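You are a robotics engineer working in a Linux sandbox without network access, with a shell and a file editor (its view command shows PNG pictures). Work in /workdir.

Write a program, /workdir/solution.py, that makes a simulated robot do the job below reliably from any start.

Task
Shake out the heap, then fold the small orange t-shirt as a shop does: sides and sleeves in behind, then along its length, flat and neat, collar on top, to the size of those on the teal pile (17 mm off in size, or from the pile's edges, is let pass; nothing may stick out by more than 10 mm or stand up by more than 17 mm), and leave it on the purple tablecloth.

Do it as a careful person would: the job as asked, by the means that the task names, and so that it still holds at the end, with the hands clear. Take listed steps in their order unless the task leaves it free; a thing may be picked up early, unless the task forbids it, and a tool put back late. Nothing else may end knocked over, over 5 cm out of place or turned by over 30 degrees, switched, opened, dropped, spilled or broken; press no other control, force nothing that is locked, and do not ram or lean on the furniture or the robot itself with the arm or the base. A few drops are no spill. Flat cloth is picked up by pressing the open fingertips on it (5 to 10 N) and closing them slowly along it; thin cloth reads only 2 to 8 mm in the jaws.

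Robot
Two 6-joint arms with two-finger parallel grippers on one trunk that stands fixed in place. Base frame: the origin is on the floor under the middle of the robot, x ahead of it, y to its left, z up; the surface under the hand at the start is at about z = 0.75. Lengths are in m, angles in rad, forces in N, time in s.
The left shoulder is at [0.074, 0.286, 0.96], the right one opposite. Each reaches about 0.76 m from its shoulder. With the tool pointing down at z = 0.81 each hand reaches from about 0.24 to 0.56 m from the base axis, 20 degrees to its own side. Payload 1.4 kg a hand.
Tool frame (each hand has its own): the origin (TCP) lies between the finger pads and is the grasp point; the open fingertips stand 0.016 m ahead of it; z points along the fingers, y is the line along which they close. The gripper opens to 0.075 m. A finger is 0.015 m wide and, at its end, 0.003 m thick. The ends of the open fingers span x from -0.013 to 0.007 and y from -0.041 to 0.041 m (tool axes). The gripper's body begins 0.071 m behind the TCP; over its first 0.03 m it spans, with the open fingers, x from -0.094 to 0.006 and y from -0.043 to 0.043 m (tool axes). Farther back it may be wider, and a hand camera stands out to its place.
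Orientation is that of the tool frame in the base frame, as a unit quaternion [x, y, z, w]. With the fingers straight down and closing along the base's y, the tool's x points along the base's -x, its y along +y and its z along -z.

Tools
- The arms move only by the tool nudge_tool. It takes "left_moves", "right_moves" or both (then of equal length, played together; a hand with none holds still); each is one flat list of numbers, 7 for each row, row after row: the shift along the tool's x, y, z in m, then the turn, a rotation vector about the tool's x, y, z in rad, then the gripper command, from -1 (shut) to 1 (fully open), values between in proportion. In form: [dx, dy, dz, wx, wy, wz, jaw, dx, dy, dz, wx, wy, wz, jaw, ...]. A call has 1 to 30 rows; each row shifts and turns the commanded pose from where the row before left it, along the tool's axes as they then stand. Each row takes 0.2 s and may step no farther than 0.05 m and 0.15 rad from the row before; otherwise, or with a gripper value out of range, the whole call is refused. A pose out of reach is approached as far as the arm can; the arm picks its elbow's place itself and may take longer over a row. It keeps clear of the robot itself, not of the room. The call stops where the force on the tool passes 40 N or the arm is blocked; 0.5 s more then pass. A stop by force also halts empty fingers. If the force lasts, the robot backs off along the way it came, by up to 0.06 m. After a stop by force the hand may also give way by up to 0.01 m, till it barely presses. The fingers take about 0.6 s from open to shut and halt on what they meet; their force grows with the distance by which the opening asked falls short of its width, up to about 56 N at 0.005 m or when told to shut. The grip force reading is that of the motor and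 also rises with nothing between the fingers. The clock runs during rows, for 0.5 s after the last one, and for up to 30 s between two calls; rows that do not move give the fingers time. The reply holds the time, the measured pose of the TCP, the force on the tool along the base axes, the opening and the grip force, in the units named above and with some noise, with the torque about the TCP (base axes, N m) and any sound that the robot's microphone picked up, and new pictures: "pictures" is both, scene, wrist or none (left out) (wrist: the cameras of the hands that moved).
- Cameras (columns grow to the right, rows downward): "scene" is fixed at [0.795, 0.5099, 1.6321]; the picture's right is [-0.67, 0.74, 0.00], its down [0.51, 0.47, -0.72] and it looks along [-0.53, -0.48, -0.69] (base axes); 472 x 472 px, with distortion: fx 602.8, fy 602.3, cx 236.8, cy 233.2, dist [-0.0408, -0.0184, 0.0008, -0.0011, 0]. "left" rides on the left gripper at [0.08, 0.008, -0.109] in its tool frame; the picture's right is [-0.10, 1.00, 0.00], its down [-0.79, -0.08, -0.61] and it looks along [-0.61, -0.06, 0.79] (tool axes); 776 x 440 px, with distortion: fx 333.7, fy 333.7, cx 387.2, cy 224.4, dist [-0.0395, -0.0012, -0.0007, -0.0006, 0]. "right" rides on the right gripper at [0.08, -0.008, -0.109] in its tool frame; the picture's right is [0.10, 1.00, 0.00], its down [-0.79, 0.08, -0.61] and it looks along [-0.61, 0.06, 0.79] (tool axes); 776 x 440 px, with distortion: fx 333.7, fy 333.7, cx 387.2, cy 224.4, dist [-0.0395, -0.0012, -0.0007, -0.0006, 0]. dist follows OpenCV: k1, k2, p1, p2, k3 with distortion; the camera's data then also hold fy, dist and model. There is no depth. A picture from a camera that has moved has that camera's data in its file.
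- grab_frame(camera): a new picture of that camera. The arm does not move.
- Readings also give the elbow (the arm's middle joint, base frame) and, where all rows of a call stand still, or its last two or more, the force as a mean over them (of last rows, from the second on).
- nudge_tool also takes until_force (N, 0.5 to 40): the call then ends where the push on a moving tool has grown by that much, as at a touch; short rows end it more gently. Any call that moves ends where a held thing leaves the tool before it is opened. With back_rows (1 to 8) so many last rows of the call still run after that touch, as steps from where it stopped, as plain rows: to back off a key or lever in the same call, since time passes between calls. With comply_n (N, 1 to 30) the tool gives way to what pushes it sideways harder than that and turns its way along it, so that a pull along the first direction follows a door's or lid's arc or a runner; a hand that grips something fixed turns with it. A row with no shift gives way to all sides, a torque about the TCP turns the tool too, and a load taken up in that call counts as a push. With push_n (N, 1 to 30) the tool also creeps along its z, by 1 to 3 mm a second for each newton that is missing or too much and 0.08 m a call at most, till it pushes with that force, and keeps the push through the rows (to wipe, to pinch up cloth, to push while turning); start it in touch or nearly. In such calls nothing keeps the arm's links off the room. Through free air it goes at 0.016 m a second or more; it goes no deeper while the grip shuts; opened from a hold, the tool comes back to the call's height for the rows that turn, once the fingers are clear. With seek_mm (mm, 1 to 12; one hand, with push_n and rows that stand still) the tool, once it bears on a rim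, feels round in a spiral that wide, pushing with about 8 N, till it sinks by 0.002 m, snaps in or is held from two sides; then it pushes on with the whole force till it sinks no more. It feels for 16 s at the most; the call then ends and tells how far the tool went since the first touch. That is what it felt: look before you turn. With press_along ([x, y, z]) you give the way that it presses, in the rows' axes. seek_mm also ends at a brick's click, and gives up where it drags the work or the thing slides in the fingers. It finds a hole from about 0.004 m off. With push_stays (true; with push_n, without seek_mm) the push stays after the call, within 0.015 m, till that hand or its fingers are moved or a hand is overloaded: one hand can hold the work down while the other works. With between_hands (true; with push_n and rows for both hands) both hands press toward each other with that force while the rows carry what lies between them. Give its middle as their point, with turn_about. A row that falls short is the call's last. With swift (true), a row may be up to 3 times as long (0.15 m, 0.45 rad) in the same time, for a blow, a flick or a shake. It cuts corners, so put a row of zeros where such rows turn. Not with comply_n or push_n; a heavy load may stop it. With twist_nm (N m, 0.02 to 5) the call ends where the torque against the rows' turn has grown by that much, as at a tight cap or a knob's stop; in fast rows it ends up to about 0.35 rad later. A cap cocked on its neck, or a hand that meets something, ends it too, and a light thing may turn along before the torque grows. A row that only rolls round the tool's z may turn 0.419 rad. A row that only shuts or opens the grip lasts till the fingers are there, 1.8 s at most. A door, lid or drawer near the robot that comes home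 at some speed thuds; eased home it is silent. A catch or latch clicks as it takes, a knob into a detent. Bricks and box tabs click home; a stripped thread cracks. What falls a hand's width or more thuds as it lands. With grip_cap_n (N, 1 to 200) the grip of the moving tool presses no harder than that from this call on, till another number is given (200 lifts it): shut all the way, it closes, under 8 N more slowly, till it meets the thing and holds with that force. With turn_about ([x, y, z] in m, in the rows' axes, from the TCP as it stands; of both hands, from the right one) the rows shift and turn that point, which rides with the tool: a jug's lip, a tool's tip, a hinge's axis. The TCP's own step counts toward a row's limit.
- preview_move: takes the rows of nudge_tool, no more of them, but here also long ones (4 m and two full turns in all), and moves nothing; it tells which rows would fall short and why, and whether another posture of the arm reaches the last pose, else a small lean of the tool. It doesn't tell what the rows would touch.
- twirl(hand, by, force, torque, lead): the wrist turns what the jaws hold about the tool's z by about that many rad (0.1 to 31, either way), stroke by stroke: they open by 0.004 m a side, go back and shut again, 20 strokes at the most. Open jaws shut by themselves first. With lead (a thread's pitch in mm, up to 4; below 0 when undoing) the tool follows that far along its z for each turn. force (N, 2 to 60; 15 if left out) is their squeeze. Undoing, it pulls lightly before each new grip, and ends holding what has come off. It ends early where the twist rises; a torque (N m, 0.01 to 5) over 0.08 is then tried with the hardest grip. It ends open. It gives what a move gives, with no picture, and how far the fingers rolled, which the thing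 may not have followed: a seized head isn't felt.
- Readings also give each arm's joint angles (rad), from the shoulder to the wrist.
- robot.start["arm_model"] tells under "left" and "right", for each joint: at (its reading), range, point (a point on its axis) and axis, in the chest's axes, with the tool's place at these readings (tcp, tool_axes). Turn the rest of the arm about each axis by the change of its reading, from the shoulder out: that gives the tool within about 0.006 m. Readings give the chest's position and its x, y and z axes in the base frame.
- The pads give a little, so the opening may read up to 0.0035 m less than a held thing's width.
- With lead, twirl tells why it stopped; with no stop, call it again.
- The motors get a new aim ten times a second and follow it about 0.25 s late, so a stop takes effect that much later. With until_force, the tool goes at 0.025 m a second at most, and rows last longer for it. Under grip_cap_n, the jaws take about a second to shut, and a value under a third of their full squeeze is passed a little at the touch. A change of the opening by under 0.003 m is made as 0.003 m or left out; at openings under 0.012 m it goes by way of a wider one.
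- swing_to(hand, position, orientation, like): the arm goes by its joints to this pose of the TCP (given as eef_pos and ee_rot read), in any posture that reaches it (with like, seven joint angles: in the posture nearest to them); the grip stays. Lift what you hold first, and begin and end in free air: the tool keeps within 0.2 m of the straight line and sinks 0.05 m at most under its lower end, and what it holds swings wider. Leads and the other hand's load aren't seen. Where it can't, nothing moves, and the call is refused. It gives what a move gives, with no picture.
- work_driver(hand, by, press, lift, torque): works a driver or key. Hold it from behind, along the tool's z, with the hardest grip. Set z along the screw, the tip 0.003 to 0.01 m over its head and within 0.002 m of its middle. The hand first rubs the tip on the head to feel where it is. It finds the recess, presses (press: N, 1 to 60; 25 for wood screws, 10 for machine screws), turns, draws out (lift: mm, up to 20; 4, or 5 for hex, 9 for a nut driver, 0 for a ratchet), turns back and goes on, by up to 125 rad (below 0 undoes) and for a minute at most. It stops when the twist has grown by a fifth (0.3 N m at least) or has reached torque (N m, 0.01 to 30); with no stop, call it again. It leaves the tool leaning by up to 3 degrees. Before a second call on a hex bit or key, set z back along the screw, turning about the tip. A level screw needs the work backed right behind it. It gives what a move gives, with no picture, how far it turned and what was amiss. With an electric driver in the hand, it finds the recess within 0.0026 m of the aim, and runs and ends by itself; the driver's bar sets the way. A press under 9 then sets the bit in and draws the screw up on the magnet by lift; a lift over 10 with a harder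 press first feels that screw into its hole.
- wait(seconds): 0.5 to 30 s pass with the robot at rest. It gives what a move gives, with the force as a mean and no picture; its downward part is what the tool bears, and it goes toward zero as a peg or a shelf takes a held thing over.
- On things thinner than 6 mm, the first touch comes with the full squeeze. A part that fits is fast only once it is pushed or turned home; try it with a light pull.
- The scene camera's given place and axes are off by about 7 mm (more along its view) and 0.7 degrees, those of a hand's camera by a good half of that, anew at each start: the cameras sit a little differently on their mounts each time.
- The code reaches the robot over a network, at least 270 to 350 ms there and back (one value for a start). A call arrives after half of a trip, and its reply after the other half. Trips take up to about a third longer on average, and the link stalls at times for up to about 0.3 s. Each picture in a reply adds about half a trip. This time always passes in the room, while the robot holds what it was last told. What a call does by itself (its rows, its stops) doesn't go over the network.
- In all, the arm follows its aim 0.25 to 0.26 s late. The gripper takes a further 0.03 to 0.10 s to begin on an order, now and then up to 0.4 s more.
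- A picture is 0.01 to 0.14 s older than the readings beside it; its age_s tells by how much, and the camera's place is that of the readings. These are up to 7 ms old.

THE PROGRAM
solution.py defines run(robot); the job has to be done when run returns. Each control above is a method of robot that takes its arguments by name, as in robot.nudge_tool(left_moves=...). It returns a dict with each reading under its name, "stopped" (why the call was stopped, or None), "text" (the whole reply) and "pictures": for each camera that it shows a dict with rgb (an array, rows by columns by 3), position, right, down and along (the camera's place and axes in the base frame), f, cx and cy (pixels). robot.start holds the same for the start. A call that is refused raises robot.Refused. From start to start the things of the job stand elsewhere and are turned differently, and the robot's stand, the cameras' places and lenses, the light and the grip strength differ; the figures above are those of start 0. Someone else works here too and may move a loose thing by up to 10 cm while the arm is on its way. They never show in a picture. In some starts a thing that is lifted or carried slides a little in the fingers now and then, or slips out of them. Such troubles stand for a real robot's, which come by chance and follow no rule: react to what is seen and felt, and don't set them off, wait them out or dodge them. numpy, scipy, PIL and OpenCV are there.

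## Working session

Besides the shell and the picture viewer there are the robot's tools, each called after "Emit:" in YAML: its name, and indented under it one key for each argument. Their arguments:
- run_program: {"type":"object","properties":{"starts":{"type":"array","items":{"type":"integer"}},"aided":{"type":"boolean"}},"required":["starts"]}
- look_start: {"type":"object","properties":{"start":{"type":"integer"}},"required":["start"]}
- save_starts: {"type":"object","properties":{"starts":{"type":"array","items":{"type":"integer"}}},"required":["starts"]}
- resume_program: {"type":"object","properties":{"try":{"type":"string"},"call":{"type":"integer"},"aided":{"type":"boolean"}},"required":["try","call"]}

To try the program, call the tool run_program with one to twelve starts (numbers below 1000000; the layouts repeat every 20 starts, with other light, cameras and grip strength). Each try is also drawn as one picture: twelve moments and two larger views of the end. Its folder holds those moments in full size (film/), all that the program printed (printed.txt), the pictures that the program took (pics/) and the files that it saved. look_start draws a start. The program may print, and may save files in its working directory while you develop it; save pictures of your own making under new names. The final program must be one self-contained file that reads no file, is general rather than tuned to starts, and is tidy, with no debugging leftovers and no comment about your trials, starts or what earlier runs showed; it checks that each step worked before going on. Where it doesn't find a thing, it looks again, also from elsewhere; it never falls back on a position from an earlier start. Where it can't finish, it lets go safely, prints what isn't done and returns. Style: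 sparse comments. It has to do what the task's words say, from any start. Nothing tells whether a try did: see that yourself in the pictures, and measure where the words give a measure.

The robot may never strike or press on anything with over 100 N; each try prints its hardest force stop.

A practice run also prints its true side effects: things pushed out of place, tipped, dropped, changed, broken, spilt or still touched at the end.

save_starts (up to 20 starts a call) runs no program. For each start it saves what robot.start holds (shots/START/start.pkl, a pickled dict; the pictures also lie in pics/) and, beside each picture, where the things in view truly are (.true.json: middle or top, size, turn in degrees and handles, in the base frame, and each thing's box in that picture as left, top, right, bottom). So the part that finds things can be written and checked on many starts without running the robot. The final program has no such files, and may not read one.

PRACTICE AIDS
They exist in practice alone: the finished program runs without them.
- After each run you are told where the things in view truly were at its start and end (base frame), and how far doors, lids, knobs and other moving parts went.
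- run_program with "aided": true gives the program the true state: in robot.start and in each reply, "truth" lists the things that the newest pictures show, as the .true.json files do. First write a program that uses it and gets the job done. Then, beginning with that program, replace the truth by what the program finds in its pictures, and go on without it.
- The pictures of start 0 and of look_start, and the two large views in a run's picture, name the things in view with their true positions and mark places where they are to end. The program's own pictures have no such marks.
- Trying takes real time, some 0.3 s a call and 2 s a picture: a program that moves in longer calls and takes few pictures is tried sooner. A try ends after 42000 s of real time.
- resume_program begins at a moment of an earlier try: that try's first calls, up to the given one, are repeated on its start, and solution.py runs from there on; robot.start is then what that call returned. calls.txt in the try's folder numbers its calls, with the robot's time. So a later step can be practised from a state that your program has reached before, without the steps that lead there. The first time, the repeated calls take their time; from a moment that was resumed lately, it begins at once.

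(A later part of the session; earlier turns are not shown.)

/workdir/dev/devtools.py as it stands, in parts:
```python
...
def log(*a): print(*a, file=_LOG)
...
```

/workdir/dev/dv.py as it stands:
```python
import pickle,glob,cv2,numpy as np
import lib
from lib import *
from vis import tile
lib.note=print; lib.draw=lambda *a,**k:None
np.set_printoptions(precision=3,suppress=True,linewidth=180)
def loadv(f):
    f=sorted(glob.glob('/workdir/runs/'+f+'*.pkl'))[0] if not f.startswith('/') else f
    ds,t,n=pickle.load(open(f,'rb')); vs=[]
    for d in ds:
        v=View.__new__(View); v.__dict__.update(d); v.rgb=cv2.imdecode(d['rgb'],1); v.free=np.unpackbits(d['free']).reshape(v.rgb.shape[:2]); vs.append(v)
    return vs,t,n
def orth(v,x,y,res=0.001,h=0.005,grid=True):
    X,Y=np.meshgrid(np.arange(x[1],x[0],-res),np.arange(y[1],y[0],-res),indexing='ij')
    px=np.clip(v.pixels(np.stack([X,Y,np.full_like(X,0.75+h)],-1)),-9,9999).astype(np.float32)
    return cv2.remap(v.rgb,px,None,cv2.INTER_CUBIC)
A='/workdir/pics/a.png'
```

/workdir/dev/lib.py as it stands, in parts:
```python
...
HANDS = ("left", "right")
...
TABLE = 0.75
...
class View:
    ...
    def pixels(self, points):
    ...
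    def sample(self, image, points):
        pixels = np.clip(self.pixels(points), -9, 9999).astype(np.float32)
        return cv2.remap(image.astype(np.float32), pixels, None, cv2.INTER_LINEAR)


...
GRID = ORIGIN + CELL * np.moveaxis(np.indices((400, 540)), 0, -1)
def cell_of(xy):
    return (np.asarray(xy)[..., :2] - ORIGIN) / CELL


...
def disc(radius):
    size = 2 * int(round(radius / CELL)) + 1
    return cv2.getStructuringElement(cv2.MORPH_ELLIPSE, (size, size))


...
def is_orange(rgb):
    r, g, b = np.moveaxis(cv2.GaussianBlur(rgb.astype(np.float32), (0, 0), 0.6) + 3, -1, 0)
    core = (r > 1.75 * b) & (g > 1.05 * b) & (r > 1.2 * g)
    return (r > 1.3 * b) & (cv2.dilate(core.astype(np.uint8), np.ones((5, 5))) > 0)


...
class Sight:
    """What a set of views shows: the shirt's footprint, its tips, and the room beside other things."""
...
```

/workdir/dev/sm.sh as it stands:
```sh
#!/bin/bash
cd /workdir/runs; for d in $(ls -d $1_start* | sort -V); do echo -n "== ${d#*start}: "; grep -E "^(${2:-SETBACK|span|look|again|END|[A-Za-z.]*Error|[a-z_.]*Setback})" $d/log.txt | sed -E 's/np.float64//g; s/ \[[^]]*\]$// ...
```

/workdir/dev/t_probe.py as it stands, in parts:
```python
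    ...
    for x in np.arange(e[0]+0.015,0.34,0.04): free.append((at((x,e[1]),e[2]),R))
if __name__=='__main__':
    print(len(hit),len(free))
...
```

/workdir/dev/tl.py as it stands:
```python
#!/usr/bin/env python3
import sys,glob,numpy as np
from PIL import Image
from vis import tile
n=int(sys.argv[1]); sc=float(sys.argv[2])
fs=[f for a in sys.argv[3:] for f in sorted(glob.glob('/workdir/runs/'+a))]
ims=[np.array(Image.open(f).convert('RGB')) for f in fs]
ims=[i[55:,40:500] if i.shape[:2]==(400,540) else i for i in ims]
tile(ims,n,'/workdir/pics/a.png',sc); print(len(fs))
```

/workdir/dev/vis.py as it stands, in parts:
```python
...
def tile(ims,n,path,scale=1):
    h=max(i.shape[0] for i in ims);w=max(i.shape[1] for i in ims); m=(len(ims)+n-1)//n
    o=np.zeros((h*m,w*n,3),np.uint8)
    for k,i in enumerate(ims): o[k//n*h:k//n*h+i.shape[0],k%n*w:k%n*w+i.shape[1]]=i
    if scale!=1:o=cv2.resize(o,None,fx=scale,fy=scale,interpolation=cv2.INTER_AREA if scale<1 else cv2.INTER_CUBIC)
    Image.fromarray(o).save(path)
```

Emit:
run_program:
  starts: [4,6,8,10,11,3,5,7,9,13,14,2]
  aided: true

```text
start 4: the program ran to its end; ended at 275 s after 121 calls; force stops 0; side effects: none; picture: runs/014_start4/film.png
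truly, at the start (base frame, m): purple tablecloth top [0.48, -0.14, 0.75], turned -90.0 degrees; small orange t-shirt middle [0.375, 0.148, 0.784], its own corners (two of the hem, then the upper outer ends) [[0.305, 0.14, 0.752], [0.363, 0.151, 0.751], [0.409, 0.051, 0.751], [0.323, 0.224, 0.751]], the middle of its top edge [0.463, 0.126, 0.752], 19% lying open; folded teal t-shirt middle [0.686, 0.072, 0.781], turned -62.0 degrees; folded teal t-shirt middle [0.688, 0.06, 0.76], turned -64.0 degrees
truly, at the end (base frame, m): purple tablecloth top [0.48, -0.14, 0.75], turned -90.0 degrees; small orange t-shirt middle [0.304, -0.036, 0.757], its own corners (two of the hem, then the upper outer ends) [[0.298, 0.173, 0.759], [0.366, 0.187, 0.769], [0.228, -0.126, 0.772], [0.313, -0.155, 0.759]], the middle of its top edge [0.328, -0.232, 0.752], 54% lying open

start 6: the program ran to its end; ended at 454 s after 197 calls; force stops 0; side effects: none; picture: runs/014_start6/film.png
truly, at the start (base frame, m): purple tablecloth top [0.48, -0.14, 0.75], turned -90.0 degrees; small orange t-shirt middle [0.375, 0.148, 0.784], its own corners (two of the hem, then the upper outer ends) [[0.305, 0.14, 0.752], [0.363, 0.151, 0.751], [0.409, 0.051, 0.751], [0.323, 0.224, 0.751]], the middle of its top edge [0.463, 0.126, 0.752], 19% lying open; folded teal t-shirt middle [0.664, 0.122, 0.781], turned -77.0 degrees; folded teal t-shirt middle [0.666, 0.12, 0.76], turned -79.0 degrees
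truly, at the end (base frame, m): purple tablecloth top [0.48, -0.14, 0.75], turned -90.0 degrees; small orange t-shirt middle [0.333, 0.126, 0.762], its own corners (two of the hem, then the upper outer ends) [[0.27, 0.205, 0.755], [0.354, 0.206, 0.76], [0.296, 0.123, 0.756], [0.364, 0.157, 0.765]], the middle of its top edge [0.343, 0.246, 0.765], 28% lying open
truly, parts that move: perfume bottle trigger turns from 0 (shut) to 16 (open) degrees: -0 at the start, -0 to -0 on the way, -0 at the end

start 8: the program ran to its end; ended at 531 s after 228 calls; force stops 0; side effects: none; picture: runs/014_start8/film.png
truly, at the start (base frame, m): purple tablecloth top [0.48, -0.14, 0.75], turned -90.0 degrees; small orange t-shirt middle [0.375, 0.148, 0.784], its own corners (two of the hem, then the upper outer ends) [[0.305, 0.14, 0.752], [0.363, 0.151, 0.751], [0.409, 0.051, 0.751], [0.323, 0.224, 0.751]], the middle of its top edge [0.463, 0.126, 0.752], 19% lying open
truly, at the end (base frame, m): purple tablecloth top [0.48, -0.14, 0.75], turned -90.0 degrees; small orange t-shirt middle [0.315, 0.093, 0.762], its own corners (two of the hem, then the upper outer ends) [[0.264, 0.197, 0.757], [0.324, 0.195, 0.76], [0.269, 0.095, 0.758], [0.354, 0.12, 0.764]], the middle of its top edge [0.333, 0.19, 0.763], 26% lying open

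start 10: the program ran to its end; ended at 357 s after 149 calls; force stops 0; side effects: none; picture: runs/014_start10/film.png
truly, at the start (base frame, m): purple tablecloth top [0.48, -0.14, 0.75], turned -90.0 degrees; small orange t-shirt middle [0.375, 0.148, 0.784], its own corners (two of the hem, then the upper outer ends) [[0.305, 0.14, 0.752], [0.363, 0.151, 0.751], [0.409, 0.051, 0.751], [0.323, 0.224, 0.751]], the middle of its top edge [0.463, 0.126, 0.752], 19% lying open; folded teal t-shirt middle [0.661, 0.094, 0.781], turned -106.0 degrees; folded teal t-shirt middle [0.657, 0.086, 0.76], turned -109.0 degrees
truly, at the end (base frame, m): purple tablecloth top [0.48, -0.14, 0.75], turned -90.0 degrees; small orange t-shirt middle [0.31, -0.04, 0.758], its own corners (two of the hem, then the upper outer ends) [[0.297, 0.178, 0.759], [0.385, 0.181, 0.766], [0.245, -0.129, 0.769], [0.332, -0.142, 0.759]], the middle of its top edge [0.314, -0.234, 0.752], 51% lying open

start 11: the program ran to its end; ended at 422 s after 180 calls; force stops 0; side effects: none; picture: runs/014_start11/film.png
truly, at the start (base frame, m): purple tablecloth top [0.48, -0.14, 0.75], turned -90.0 degrees; small orange t-shirt middle [0.375, 0.148, 0.784], its own corners (two of the hem, then the upper outer ends) [[0.305, 0.14, 0.752], [0.363, 0.151, 0.751], [0.409, 0.051, 0.751], [0.323, 0.224, 0.751]], the middle of its top edge [0.463, 0.126, 0.752], 19% lying open; folded teal t-shirt middle [0.669, 0.161, 0.781], turned -76.0 degrees; folded teal t-shirt middle [0.671, 0.159, 0.76], turned -79.0 degrees
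truly, at the end (base frame, m): purple tablecloth top [0.48, -0.14, 0.75], turned -90.0 degrees; small orange t-shirt middle [0.357, 0.078, 0.763], its own corners (two of the hem, then the upper outer ends) [[0.319, 0.182, 0.754], [0.426, 0.171, 0.762], [0.352, 0.064, 0.762], [0.368, 0.078, 0.761]], the middle of its top edge [0.343, 0.194, 0.752], 31% lying open

start 3: the program ran to its end; ended at 699 s after 299 calls; force stops 0; side effects: none; picture: runs/014_start3/film.png
truly, at the start (base frame, m): purple tablecloth top [0.48, -0.14, 0.75], turned -90.0 degrees; small orange t-shirt middle [0.365, 0.132, 0.784], its own corners (two of the hem, then the upper outer ends) [[0.435, 0.139, 0.752], [0.377, 0.129, 0.751], [0.331, 0.229, 0.751], [0.417, 0.056, 0.751]], the middle of its top edge [0.277, 0.154, 0.752], 20% lying open; folded teal t-shirt middle [0.702, 0.141, 0.781], turned -97.0 degrees; folded teal t-shirt middle [0.7, 0.127, 0.76], turned -99.0 degrees
truly, at the end (base frame, m): purple tablecloth top [0.48, -0.14, 0.75], turned -90.0 degrees; small orange t-shirt middle [0.337, 0.108, 0.761], its own corners (two of the hem, then the upper outer ends) [[0.276, 0.201, 0.761], [0.334, 0.182, 0.761], [0.296, 0.135, 0.755], [0.358, 0.137, 0.764]], the middle of its top edge [0.36, 0.216, 0.752], 29% lying open
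truly, parts that move: perfume bottle trigger turns from 0 (shut) to 16 (open) degrees: -0 at the start, -0 to -0 on the way, -0 at the end

start 5: the program ran to its end; ended at 278 s after 111 calls; force stops 0; side effects: none; picture: runs/014_start5/film.png
truly, at the start (base frame, m): purple tablecloth top [0.48, -0.14, 0.75], turned -90.0 degrees; small orange t-shirt middle [0.365, 0.132, 0.784], its own corners (two of the hem, then the upper outer ends) [[0.435, 0.139, 0.752], [0.377, 0.129, 0.751], [0.331, 0.229, 0.751], [0.417, 0.056, 0.751]], the middle of its top edge [0.277, 0.154, 0.752], 20% lying open; folded teal t-shirt middle [0.661, 0.133, 0.781], turned -110.0 degrees; folded teal t-shirt middle [0.656, 0.129, 0.76], turned -113.0 degrees
truly, at the end (base frame, m): purple tablecloth top [0.48, -0.14, 0.75], turned -90.0 degrees; small orange t-shirt middle [0.372, -0.054, 0.755], its own corners (two of the hem, then the upper outer ends) [[0.265, 0.186, 0.76], [0.53, 0.152, 0.761], [0.574, -0.191, 0.757], [0.369, -0.162, 0.765]], the middle of its top edge [0.319, -0.244, 0.752], 80% lying open

start 7: the program ran to its end; ended at 554 s after 223 calls; force stops 0; side effects: none; picture: runs/014_start7/film.png
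truly, at the start (base frame, m): purple tablecloth top [0.48, -0.14, 0.75], turned -90.0 degrees; small orange t-shirt middle [0.365, 0.132, 0.784], its own corners (two of the hem, then the upper outer ends) [[0.435, 0.139, 0.752], [0.377, 0.129, 0.751], [0.331, 0.229, 0.751], [0.417, 0.056, 0.751]], the middle of its top edge [0.277, 0.154, 0.752], 20% lying open; folded teal t-shirt middle [0.683, 0.124, 0.781], turned -74.0 degrees; folded teal t-shirt middle [0.685, 0.122, 0.76], turned -77.0 degrees
truly, at the end (base frame, m): purple tablecloth top [0.48, -0.14, 0.75], turned -90.0 degrees; small orange t-shirt middle [0.339, 0.096, 0.762], its own corners (two of the hem, then the upper outer ends) [[0.278, 0.202, 0.757], [0.356, 0.183, 0.76], [0.319, 0.126, 0.755], [0.373, 0.119, 0.769]], the middle of its top edge [0.342, 0.2, 0.752], 28% lying open
truly, parts that move: perfume bottle trigger turns from 0 (shut) to 16 (open) degrees: -0 at the start, -0 to -0 on the way, -0 at the end

start 9: the program ran to its end; ended at 423 s after 188 calls; force stops 0; side effects: none; picture: runs/014_start9/film.png
truly, at the start (base frame, m): purple tablecloth top [0.48, -0.14, 0.75], turned -90.0 degrees; small orange t-shirt middle [0.365, 0.132, 0.784], its own corners (two of the hem, then the upper outer ends) [[0.435, 0.139, 0.752], [0.377, 0.129, 0.751], [0.331, 0.229, 0.751], [0.417, 0.056, 0.751]], the middle of its top edge [0.277, 0.154, 0.752], 20% lying open; folded teal t-shirt middle [0.658, 0.125, 0.781], turned -64.0 degrees; folded teal t-shirt middle [0.661, 0.115, 0.76], turned -66.0 degrees
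truly, at the end (base frame, m): purple tablecloth top [0.48, -0.14, 0.75], turned -90.0 degrees; small orange t-shirt middle [0.317, -0.029, 0.758], its own corners (two of the hem, then the upper outer ends) [[0.311, 0.184, 0.756], [0.425, 0.186, 0.762], [0.257, -0.106, 0.771], [0.346, -0.148, 0.763]], the middle of its top edge [0.319, -0.226, 0.752], 52% lying open

start 13: the program ran to its end; ended at 485 s after 205 calls; force stops 0; side effects: none; picture: runs/014_start13/film.png
truly, at the start (base frame, m): purple tablecloth top [0.48, -0.14, 0.75], turned -90.0 degrees; small orange t-shirt middle [0.365, 0.132, 0.784], its own corners (two of the hem, then the upper outer ends) [[0.435, 0.139, 0.752], [0.377, 0.129, 0.751], [0.331, 0.229, 0.751], [0.417, 0.056, 0.751]], the middle of its top edge [0.277, 0.154, 0.752], 20% lying open
truly, at the end (base frame, m): purple tablecloth top [0.48, -0.14, 0.75], turned -90.0 degrees; small orange t-shirt middle [0.327, 0.103, 0.761], its own corners (two of the hem, then the upper outer ends) [[0.273, 0.199, 0.762], [0.379, 0.197, 0.761], [0.303, 0.128, 0.755], [0.372, 0.11, 0.763]], the middle of its top edge [0.321, 0.211, 0.757], 28% lying open
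truly, parts that move: perfume bottle trigger turns from 0 (shut) to 16 (open) degrees: -0 at the start, -0 to -0 on the way, -0 at the end

start 14: the program ran to its end; ended at 412 s after 180 calls; force stops 0; side effects: none; picture: runs/014_start14/film.png
truly, at the start (base frame, m): purple tablecloth top [0.48, -0.14, 0.75], turned -90.0 degrees; small orange t-shirt middle [0.365, 0.132, 0.784], its own corners (two of the hem, then the upper outer ends) [[0.435, 0.139, 0.752], [0.377, 0.129, 0.751], [0.331, 0.229, 0.751], [0.417, 0.056, 0.751]], the middle of its top edge [0.277, 0.154, 0.752], 20% lying open
truly, at the end (base frame, m): purple tablecloth top [0.48, -0.14, 0.75], turned -90.0 degrees; small orange t-shirt middle [0.346, 0.086, 0.762], its own corners (two of the hem, then the upper outer ends) [[0.299, 0.182, 0.756], [0.433, 0.172, 0.751], [0.356, 0.07, 0.759], [0.388, 0.114, 0.758]], the middle of its top edge [0.346, 0.199, 0.753], 30% lying open

start 2: the program ran to its end; ended at 443 s after 189 calls; force stops 0; side effects: none; picture: runs/014_start2/film.png
truly, at the start (base frame, m): purple tablecloth top [0.48, -0.14, 0.75], turned -90.0 degrees; small orange t-shirt middle [0.365, 0.132, 0.784], its own corners (two of the hem, then the upper outer ends) [[0.435, 0.139, 0.752], [0.377, 0.129, 0.751], [0.331, 0.229, 0.751], [0.417, 0.056, 0.751]], the middle of its top edge [0.277, 0.154, 0.752], 20% lying open; folded teal t-shirt middle [0.711, 0.134, 0.781], turned -94.0 degrees; folded teal t-shirt middle [0.709, 0.122, 0.76], turned -96.0 degrees
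truly, at the end (base frame, m): purple tablecloth top [0.48, -0.14, 0.75], turned -90.0 degrees; small orange t-shirt middle [0.337, -0.054, 0.758], its own corners (two of the hem, then the upper outer ends) [[0.265, 0.193, 0.757], [0.367, 0.15, 0.773], [0.291, -0.185, 0.772], [0.382, -0.146, 0.756]], the middle of its top edge [0.313, -0.239, 0.752], 53% lying open
```

```bash
cd /workdir/dev; ./sm.sh 014 "SETBACK|look|[A-Za-z.]*Error|[<>a-z_.]*Setback" 70 | sed 's/look //g; s/ open//g'; cd ../runs; for k in 4 6 8 10 11 3 5 7 9 13 14 2; do echo -n "$k: "; grep -h "^edges" 014_start$k/log.txt | grep -o "widths.*\]" | tr '\n' ' '; grep -hE "^(unpatted|strip|folded|patted|brushed)" 014_start$k/log.txt | cut -d' ' -f1,2 | tr '\n' ' '; echo; done; cd ../dev; python3 - <<'E'
from dv import *
ims=[]
for k in (4,6,8,10,11,3,7,9,13,14,2):
    try: vs,t,n=loadv(f'014_start{k}/d*_fold.')
    except Exception:
        f=glob.glob(f'/workdir/runs/014_start{k}/d*_fold.pkl')
        if not f: continue
        vs,t,n=loadv(f[0])
    im=orth(vs[0],(0.19,0.48),(-0.27,0.23),0.0011,0.008); cv2.putText(im,f"{k} {t['top_z']}",(5,18),0,0.6,(255,255,255)); ims.append(im)
tile(ims,4,A,1)
E
```

```text
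== 2: 0.352 C 0.2;0.663 C 0.37;0.945 C 0.79;0.909 C 0.62;0.875 C 0.72;0.96 C P 0.78;0.951 C 0.76;<run_path>.Setback: the shirt is out of reach;
== 3: 0.334 C 0.2;0.861 C 0.45;0.846 C P 0.68;0.906 C 0.84;0.946 C 0.64;0.82 C 0.68;0.859 C 0.55;0.885 C 0.7;0.966 C 0.79;
== 4: 0.388 C 0.19;0.95 C P 0.64;0.952 C 0.83;0.949 C P 0.77;0.962 C 0.78;<run_path>.Setback: the shirt is out of reach;
== 5: 0.386 C 0.2;0.815 C 0.54;0.933 C 0.66;0.892 C P 0.75;0.96 C 0.8;<run_path>.Setback: the shirt is out of reach;
== 6: 0.377 C 0.19;0.931 C P 0.64;0.933 C 0.8;0.964 C P 0.79;0.972 C 0.78;
== 7: 0.365 C 0.2;0.83 C 0.63;0.951 C 0.73;0.916 C 0.59;0.901 C P 0.79;0.971 C 0.78;
== 8: 0.38 C 0.19;0.96 C 0.7;0.902 C 0.6;0.842 C 0.69;0.888 C 0.51;0.95 C P 0.87;0.969 C 0.77;
== 9: 0.309 C 0.2;SETBACK the right hand has lost the cloth;0.453 C 0.2;0.928 C 0.71;0.806 C 0.54;SETBACK the shirt is no longer where it was seen;0.791 C 0.54;SETBACK the shirt is no longer where it was seen;0.809 C 0.54;0.923 C 0.63;0.92 C P 0.83;0.957 C 0.77;<run_path>.Setback: the shirt is out of reach;
== 10: 0.401 C 0.19;0.939 C 0.67;0.922 C 0.59;0.879 C 0.74;0.962 C P 0.81;0.959 C 0.75;<run_path>.Setback: the shirt is out of reach;
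== 11: 0.368 C 0.19;0.94 C 0.6;0.885 C 0.76;0.975 C P 0.82;0.956 C 0.72;
== 13: 0.348 C 0.2;0.947 C 0.78;0.925 C 0.7;0.944 C P 0.82;0.971 C 0.72;
== 14: 0.382 C 0.2;0.946 C P 0.64;0.947 C 0.82;0.966 C P 0.8;0.943 C 0.69;
4: widths [0.178 0.195] strip 0.775 
6: widths [0.191 0.192] unpatted 0.789 strip 0.783 folded 0.8 patted 0.8 patted 0.8 brushed 0.792 
8: widths [0.169 0.192] strip 0.773 folded 0.797 patted 0.783 patted 0.782 
10: widths [0.174 0.185] unpatted 0.776 strip 0.775 
11: widths [0.2   0.205] strip 0.792 folded 0.803 patted 0.792 patted 0.791 
3: widths [0.177 0.206] unpatted 0.776 strip 0.776 folded 0.791 patted 0.785 patted 0.785 
5: 
7: widths [0.192 0.195] unpatted 0.786 strip 0.786 folded 0.796 patted 0.792 patted 0.792 
9: widths [0.177 0.137] strip 0.785 
13: widths [0.187 0.19 ] unpatted 0.778 strip 0.778 folded 0.79 patted 0.789 patted 0.789 
14: widths [0.193 0.195] strip 0.783 folded 0.8 patted 0.797 patted 0.797 
2: widths [0.183 0.168] unpatted 0.78 strip 0.78 
```

View /workdir/pics/a.png

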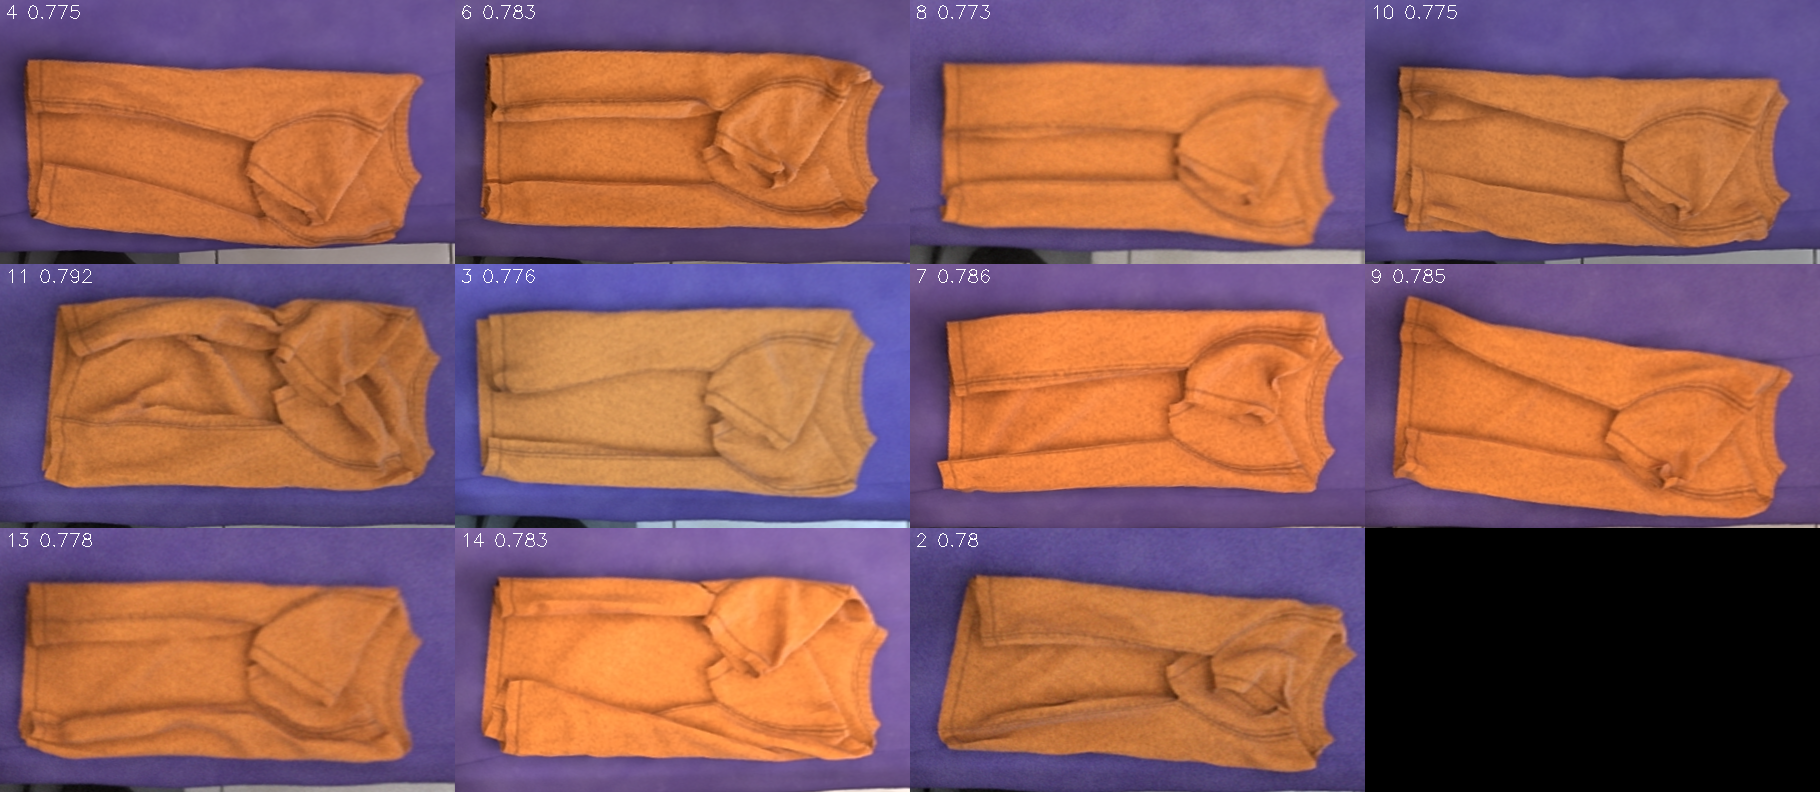

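```bash
cd /workdir/dev; python3 - <<'E'
from dv import *
ims=[]
for tag,j,vi in (('folded',0,2),('patted',-1,2),('patted',-1,3)):
  for k in (6,8,11,3,7,13,14):
    vs,t,n=loadv(sorted(glob.glob(f'/workdir/runs/014_start{k}/d*_{tag}.pkl'))[j])
    im=orth(vs[vi],(0.19,0.48),(-0.05,0.26),0.00112,0.014); cv2.putText(im,f"{k} {t['top_z']}",(5,18),0,0.6,(255,255,255)); ims.append(im)
tile(ims,7,A,1)
E
cp /workdir/pics/a.png /workdir/pics/b.png; python3 tl.py 6 0.68 $(cd ../runs; for k in 4 6 8 10 11 3 5 7 9 13 14 2; do ls 014_start$k/d*_look.png | tail -1; done); cd ../runs;  for k in 4 6 8 10 11 3 5 7 9 13 14 2; do echo -n "$k "; grep -h "^line\|^edges" 014_start$k/log.txt | head -2 | cut -c1-64 | tr '\n' ' '; grep -h "^lengthwise" 014_start$k/log.txt | tail -1 | cut -d']' -f2 | tr '\n' ' '; grep -h "hang" 014_start$k/log.txt | tail -1; done
```

```text
12
4 line [ 0.233  0.19   0.226 -0.201] [0.088 0.108] edges [ 0.236  0.2    0.204 -0.189  0.414  0.193  0.399 -0.197]   0.374 0.37   hang 0.374 0.374
6 line [ 0.232  0.193  0.227 -0.197] [0.112 0.097] edges [ 0.234  0.194  0.229 -0.196  0.425  0.193  0.42  -0.197]   0.374 0.378   hang 0.362 0.374
8 line [ 0.232  0.192  0.235 -0.198] [0.105 0.09 ] edges [ 0.241  0.194  0.215 -0.195  0.41   0.189  0.407 -0.201]   0.374 0.375   hang 0.367 0.374
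10 line [ 0.223  0.193  0.224 -0.197] [0.093 0.09 ] edges [ 0.231  0.194  0.204 -0.195  0.405  0.189  0.389 -0.2  ]   0.374 0.368   hang 0.366 0.374
11 line [ 0.239  0.177  0.233 -0.213] [0.085 0.073] edges [ 0.239  0.177  0.233 -0.213  0.439  0.177  0.438 -0.213]   0.374 0.375   hang 0.371 0.374
3 line [ 0.238  0.196  0.236 -0.194] [0.106 0.101] edges [ 0.247  0.2    0.225 -0.19   0.424  0.199  0.431 -0.191]   0.374 0.352   hang 0.366 0.374
5 line [ 0.251  0.191  0.236 -0.201] [0.128 0.09 ]  0.374 0.368   hang 0.373 0.374
7 line [ 0.229  0.188  0.235 -0.203] [0.122 0.094] edges [ 0.232  0.186  0.235 -0.204  0.424  0.187  0.431 -0.203]   0.374 0.369   hang 0.369 0.374
9 line [ 0.261  0.192  0.213 -0.196] [0.069 0.09 ] edges [ 0.263  0.199  0.218 -0.188  0.439  0.182  0.355 -0.202]   0.374 0.356   hang 0.363 0.374
13 line [ 0.23   0.203  0.233 -0.188] [0.095 0.065] edges [ 0.233  0.204  0.224 -0.185  0.42   0.201  0.415 -0.189]   0.374 0.365   hang 0.37 0.374
14 line [ 0.23   0.185  0.223 -0.205] [0.072 0.076] edges [ 0.234  0.194  0.227 -0.196  0.426  0.188  0.422 -0.202]   0.374 0.368   hang 0.367 0.374
2 line [ 0.248  0.187  0.227 -0.205] [0.114 0.064] edges [ 0.248  0.186  0.228 -0.204  0.431  0.168  0.396 -0.22 ]   0.374 0.378   hang 0.36 0.374
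```

View /workdir/pics/b.png

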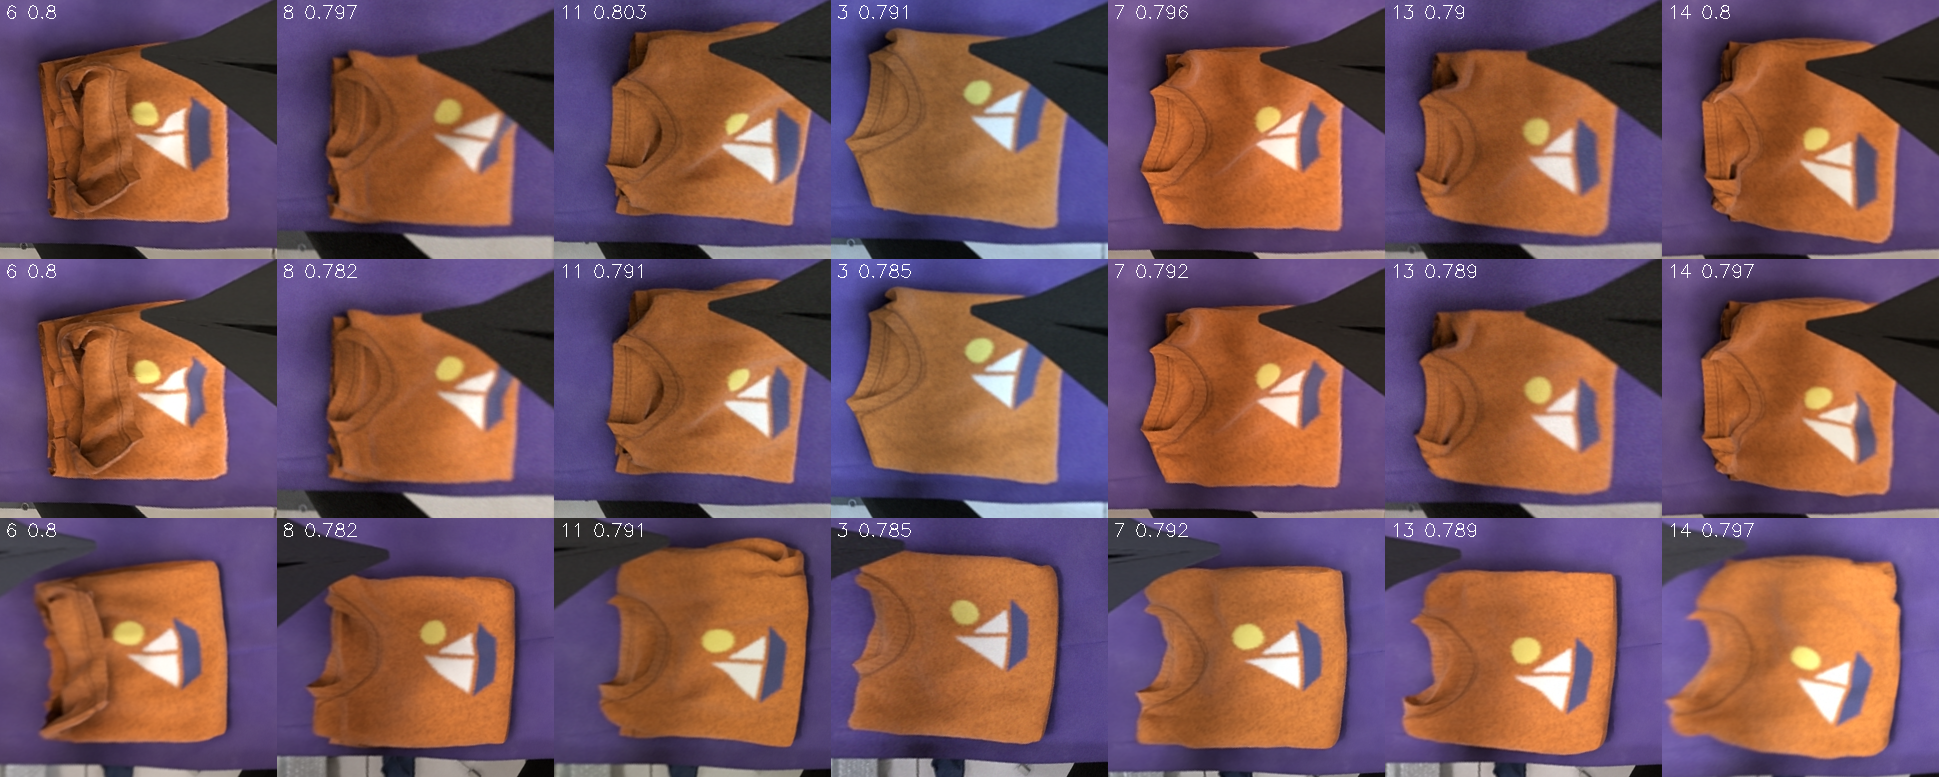

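View /workdir/pics/a.png

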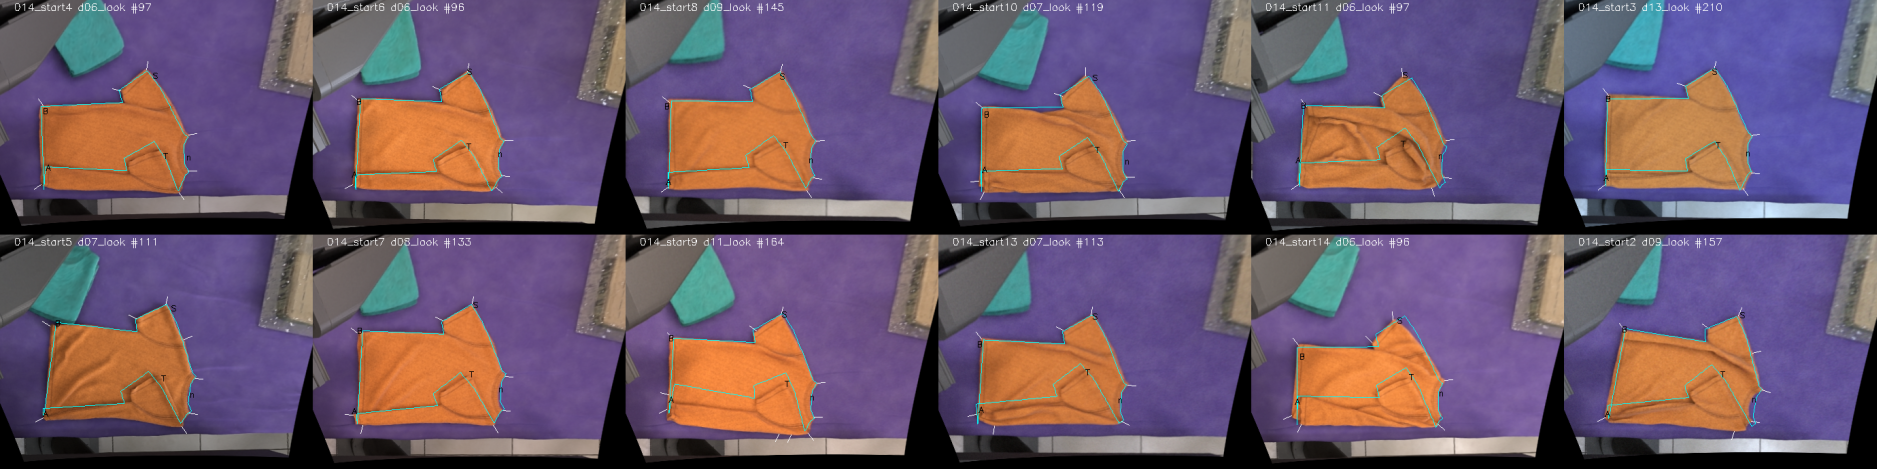

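```bash
cd /workdir/dev; python3 - <<'E'
from dv import *
from PIL import Image
ims=[]
for k in (3,7,13,14):
    for h in HANDS:
        f=sorted(glob.glob(f'/workdir/runs/014_start{k}/s*_pinched_{h}.png'))[-1]; ims.append(cv2.resize(np.array(Image.open(f))[20:320,206:566],(330,275)))
    vs,t,n=loadv(sorted(glob.glob(f'/workdir/runs/014_start{k}/d*_held.pkl'))[-1])
    ims+=[cv2.resize(v.rgb[20:320,206:566],(330,275)) for v in vs]
    vs,t,n=loadv(sorted(glob.glob(f'/workdir/runs/014_start{k}/d*_patted.pkl'))[-1])
    for v in vs[0],vs[2]:
        u=v.pixels(np.array([0.33,0.16,0.77])); ims.append(cv2.resize(cv2.getRectSubPix(v.rgb,(192,160),(float(u[0]),max(80.,float(u[1])))),(330,275),interpolation=cv2.INTER_CUBIC))
tile(ims,6,A,1)
E
```

```text
(no output)
```

View /workdir/pics/a.png

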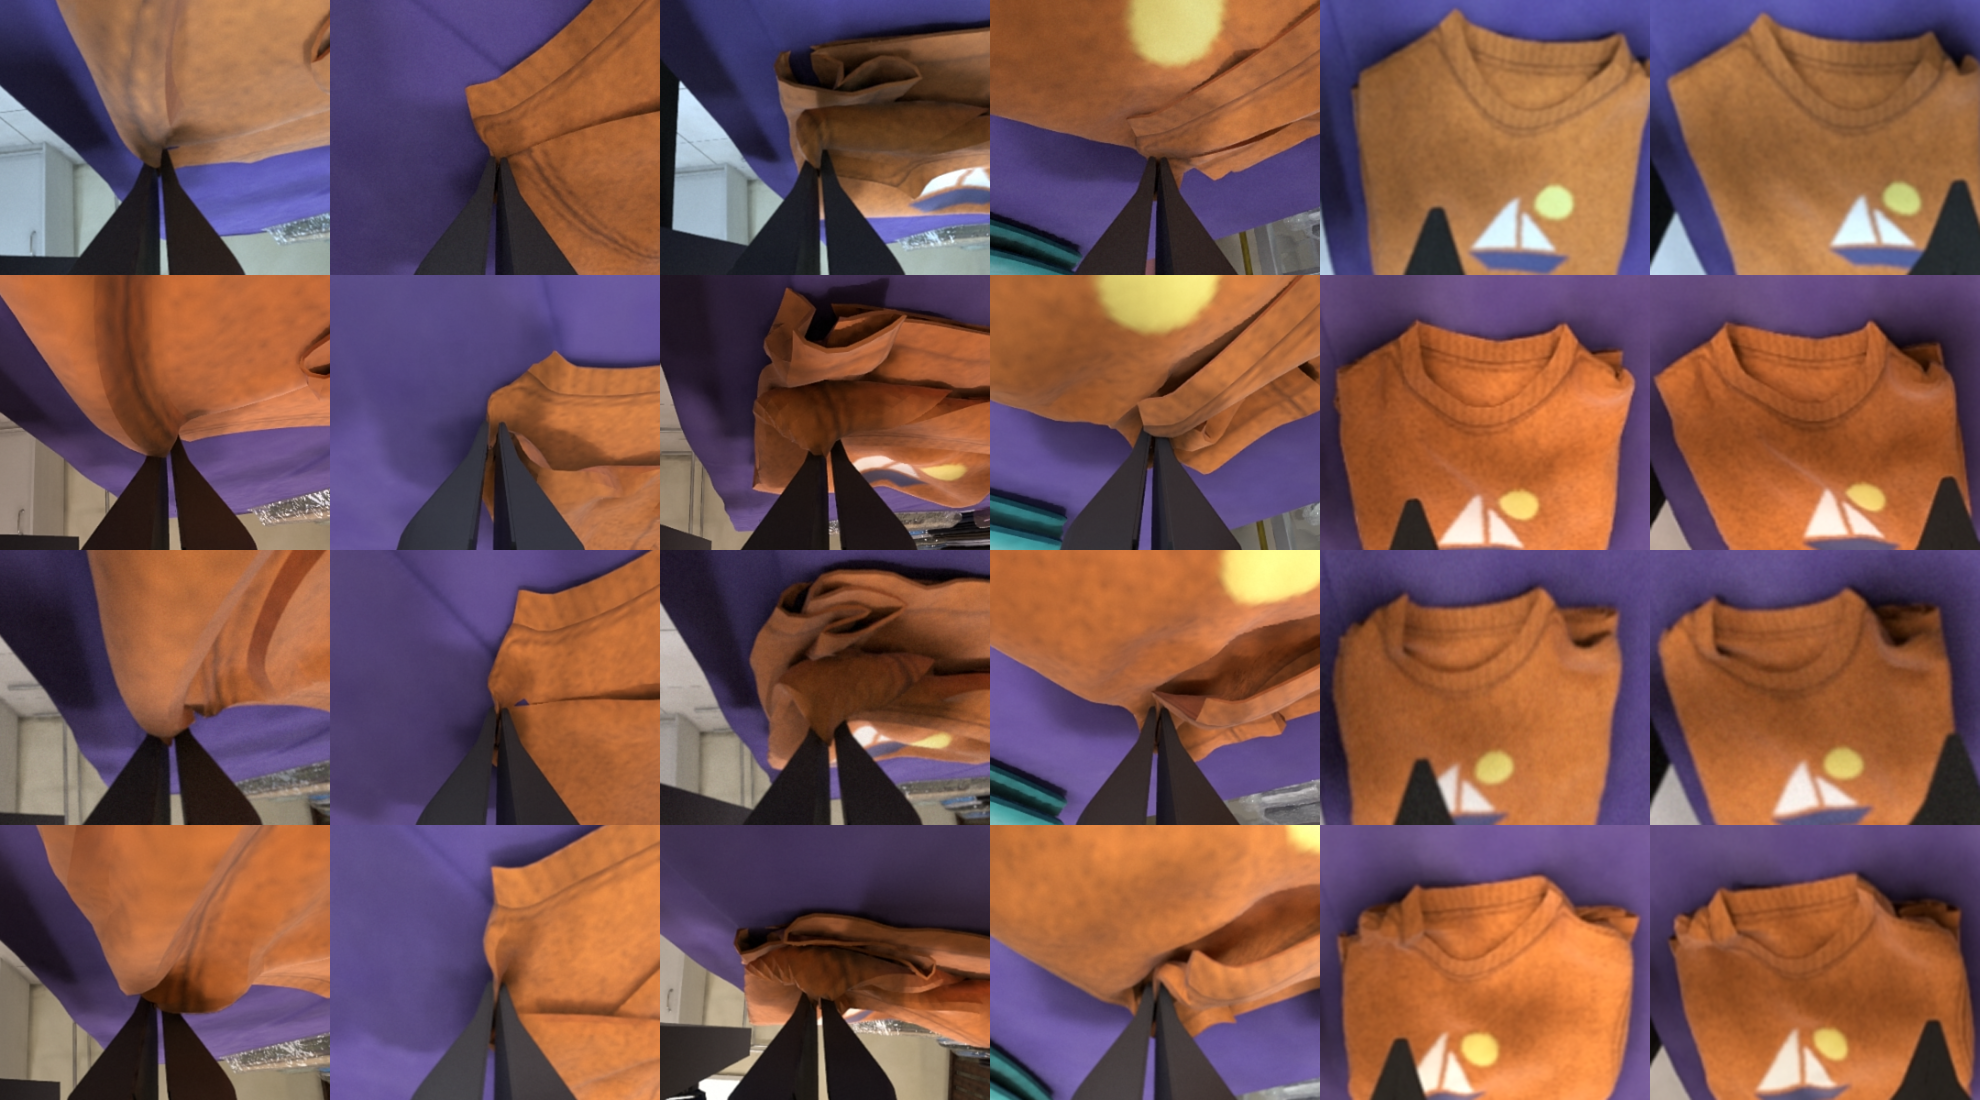

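```bash
cd /workdir/dev; cat > st.py <<'E'
from dv import *
import time
def relief(views,mask,sig=3,agg=2.0,hp=3.0,fine=2):
    box=ndimage.find_objects(cv2.dilate(mask.astype(np.uint8),disc(0.016)))[0]
    xy=cv2.resize(GRID[box],None,fx=fine,fy=fine); levels=np.arange(0,0.066,0.002)
    blur=lambda a,s:cv2.GaussianBlur(a,(0,0),s)
    greys=[blur(np.log(v.rgb.mean(axis=2,dtype=np.float32)+8),0.7) for v in views]
    cloths=[(ndimage.binary_fill_holes(is_orange(v.rgb)|(v.free==0))).astype(np.float32) for v in views]
    scores=[]
    for z in levels:
        P=np.dstack([xy,np.full(xy.shape[:2],TABLE+z)]); total=0;weight=0;squares=0;out=0
        for v,g,c in zip(views,greys,cloths):
            grey,free,cloth=np.moveaxis(v.sample(np.dstack([g,v.free,c]),P),-1,0)
            w=free*(cloth>0.99); d=(grey-blur(grey*w,hp*fine)/(blur(w,hp*fine)+1e-4))*w
            d/=np.sqrt(blur(d*d,sig*fine)/(blur(w,sig*fine)+1e-3))+0.002
            total=total+d; squares=squares+d*d; weight=weight+w; out=out+free*(1-cloth)
        s=blur(total**2-squares,sig*fine)/(blur(weight*(weight-1),sig*fine)+2)
        scores.append(cv2.resize(s-0.15*out,mask[box].shape[::-1],interpolation=cv2.INTER_AREA))
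    cost=-np.array(scores)*mask[box]
    # semi-global smoothing
    step=np.minimum(np.abs(levels[:,None]-levels)/0.002*0.06*agg,agg)[:,:,None]; total=0
    for axis in (1,2):
        for way in (1,-1):
            c=np.moveaxis(cost,axis,0)[::way].copy()
            for i in range(1,len(c)): c[i]+=(c[i-1][None]+step).min(axis=1)-c[i-1].min(axis=0)
            total=total+np.moveaxis(c[::way],0,axis)
    H=np.zeros(mask.shape); H[box]=levels[total.argmin(axis=0)]
    best=np.take_along_axis(-cost,total.argmin(axis=0)[None],0)[0][mask[box]].mean()
    return ndimage.median_filter(H*mask,5),best
def show(H,txt,x=(0.19,0.48),y=(-0.05,0.26),s=1.8):
    (i0,j0),(i1,j1)=np.round(cell_of([[x[0],y[0]],[x[1],y[1]]])).astype(int)
    im=cv2.applyColorMap(np.clip(H[i0:i1,j0:j1][::-1,::-1]/0.05*255,0,255).astype(np.uint8),cv2.COLORMAP_TURBO)[...,::-1]
    im=cv2.resize(im,None,fx=s,fy=s); cv2.putText(im,txt,(5,18),0,0.55,(255,255,255)); return im
if __name__=='__main__':
  ims=[]
  for tag,j in (('folded',0),('patted',0),('patted',-1)):
    for k in (6,8,11,3,7,13,14):
        vs,t,n=loadv(sorted(glob.glob(f'/workdir/runs/014_start{k}/d*_{tag}.pkl'))[j]); t0=time.time()
        m=Sight(vs).mask; H,b=relief(vs,m)
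        ims.append(show(H,f"{k} T{(t['top_z']-.75)*1e3:.0f} max{H.max()*1e3:.0f} med{np.median(H[m])*1e3:.0f} q{b:.2f}"))
  print(time.time()-t0); tile(ims,7,A,1)
E
python3 st.py
```

```text
2.281345844268799
```

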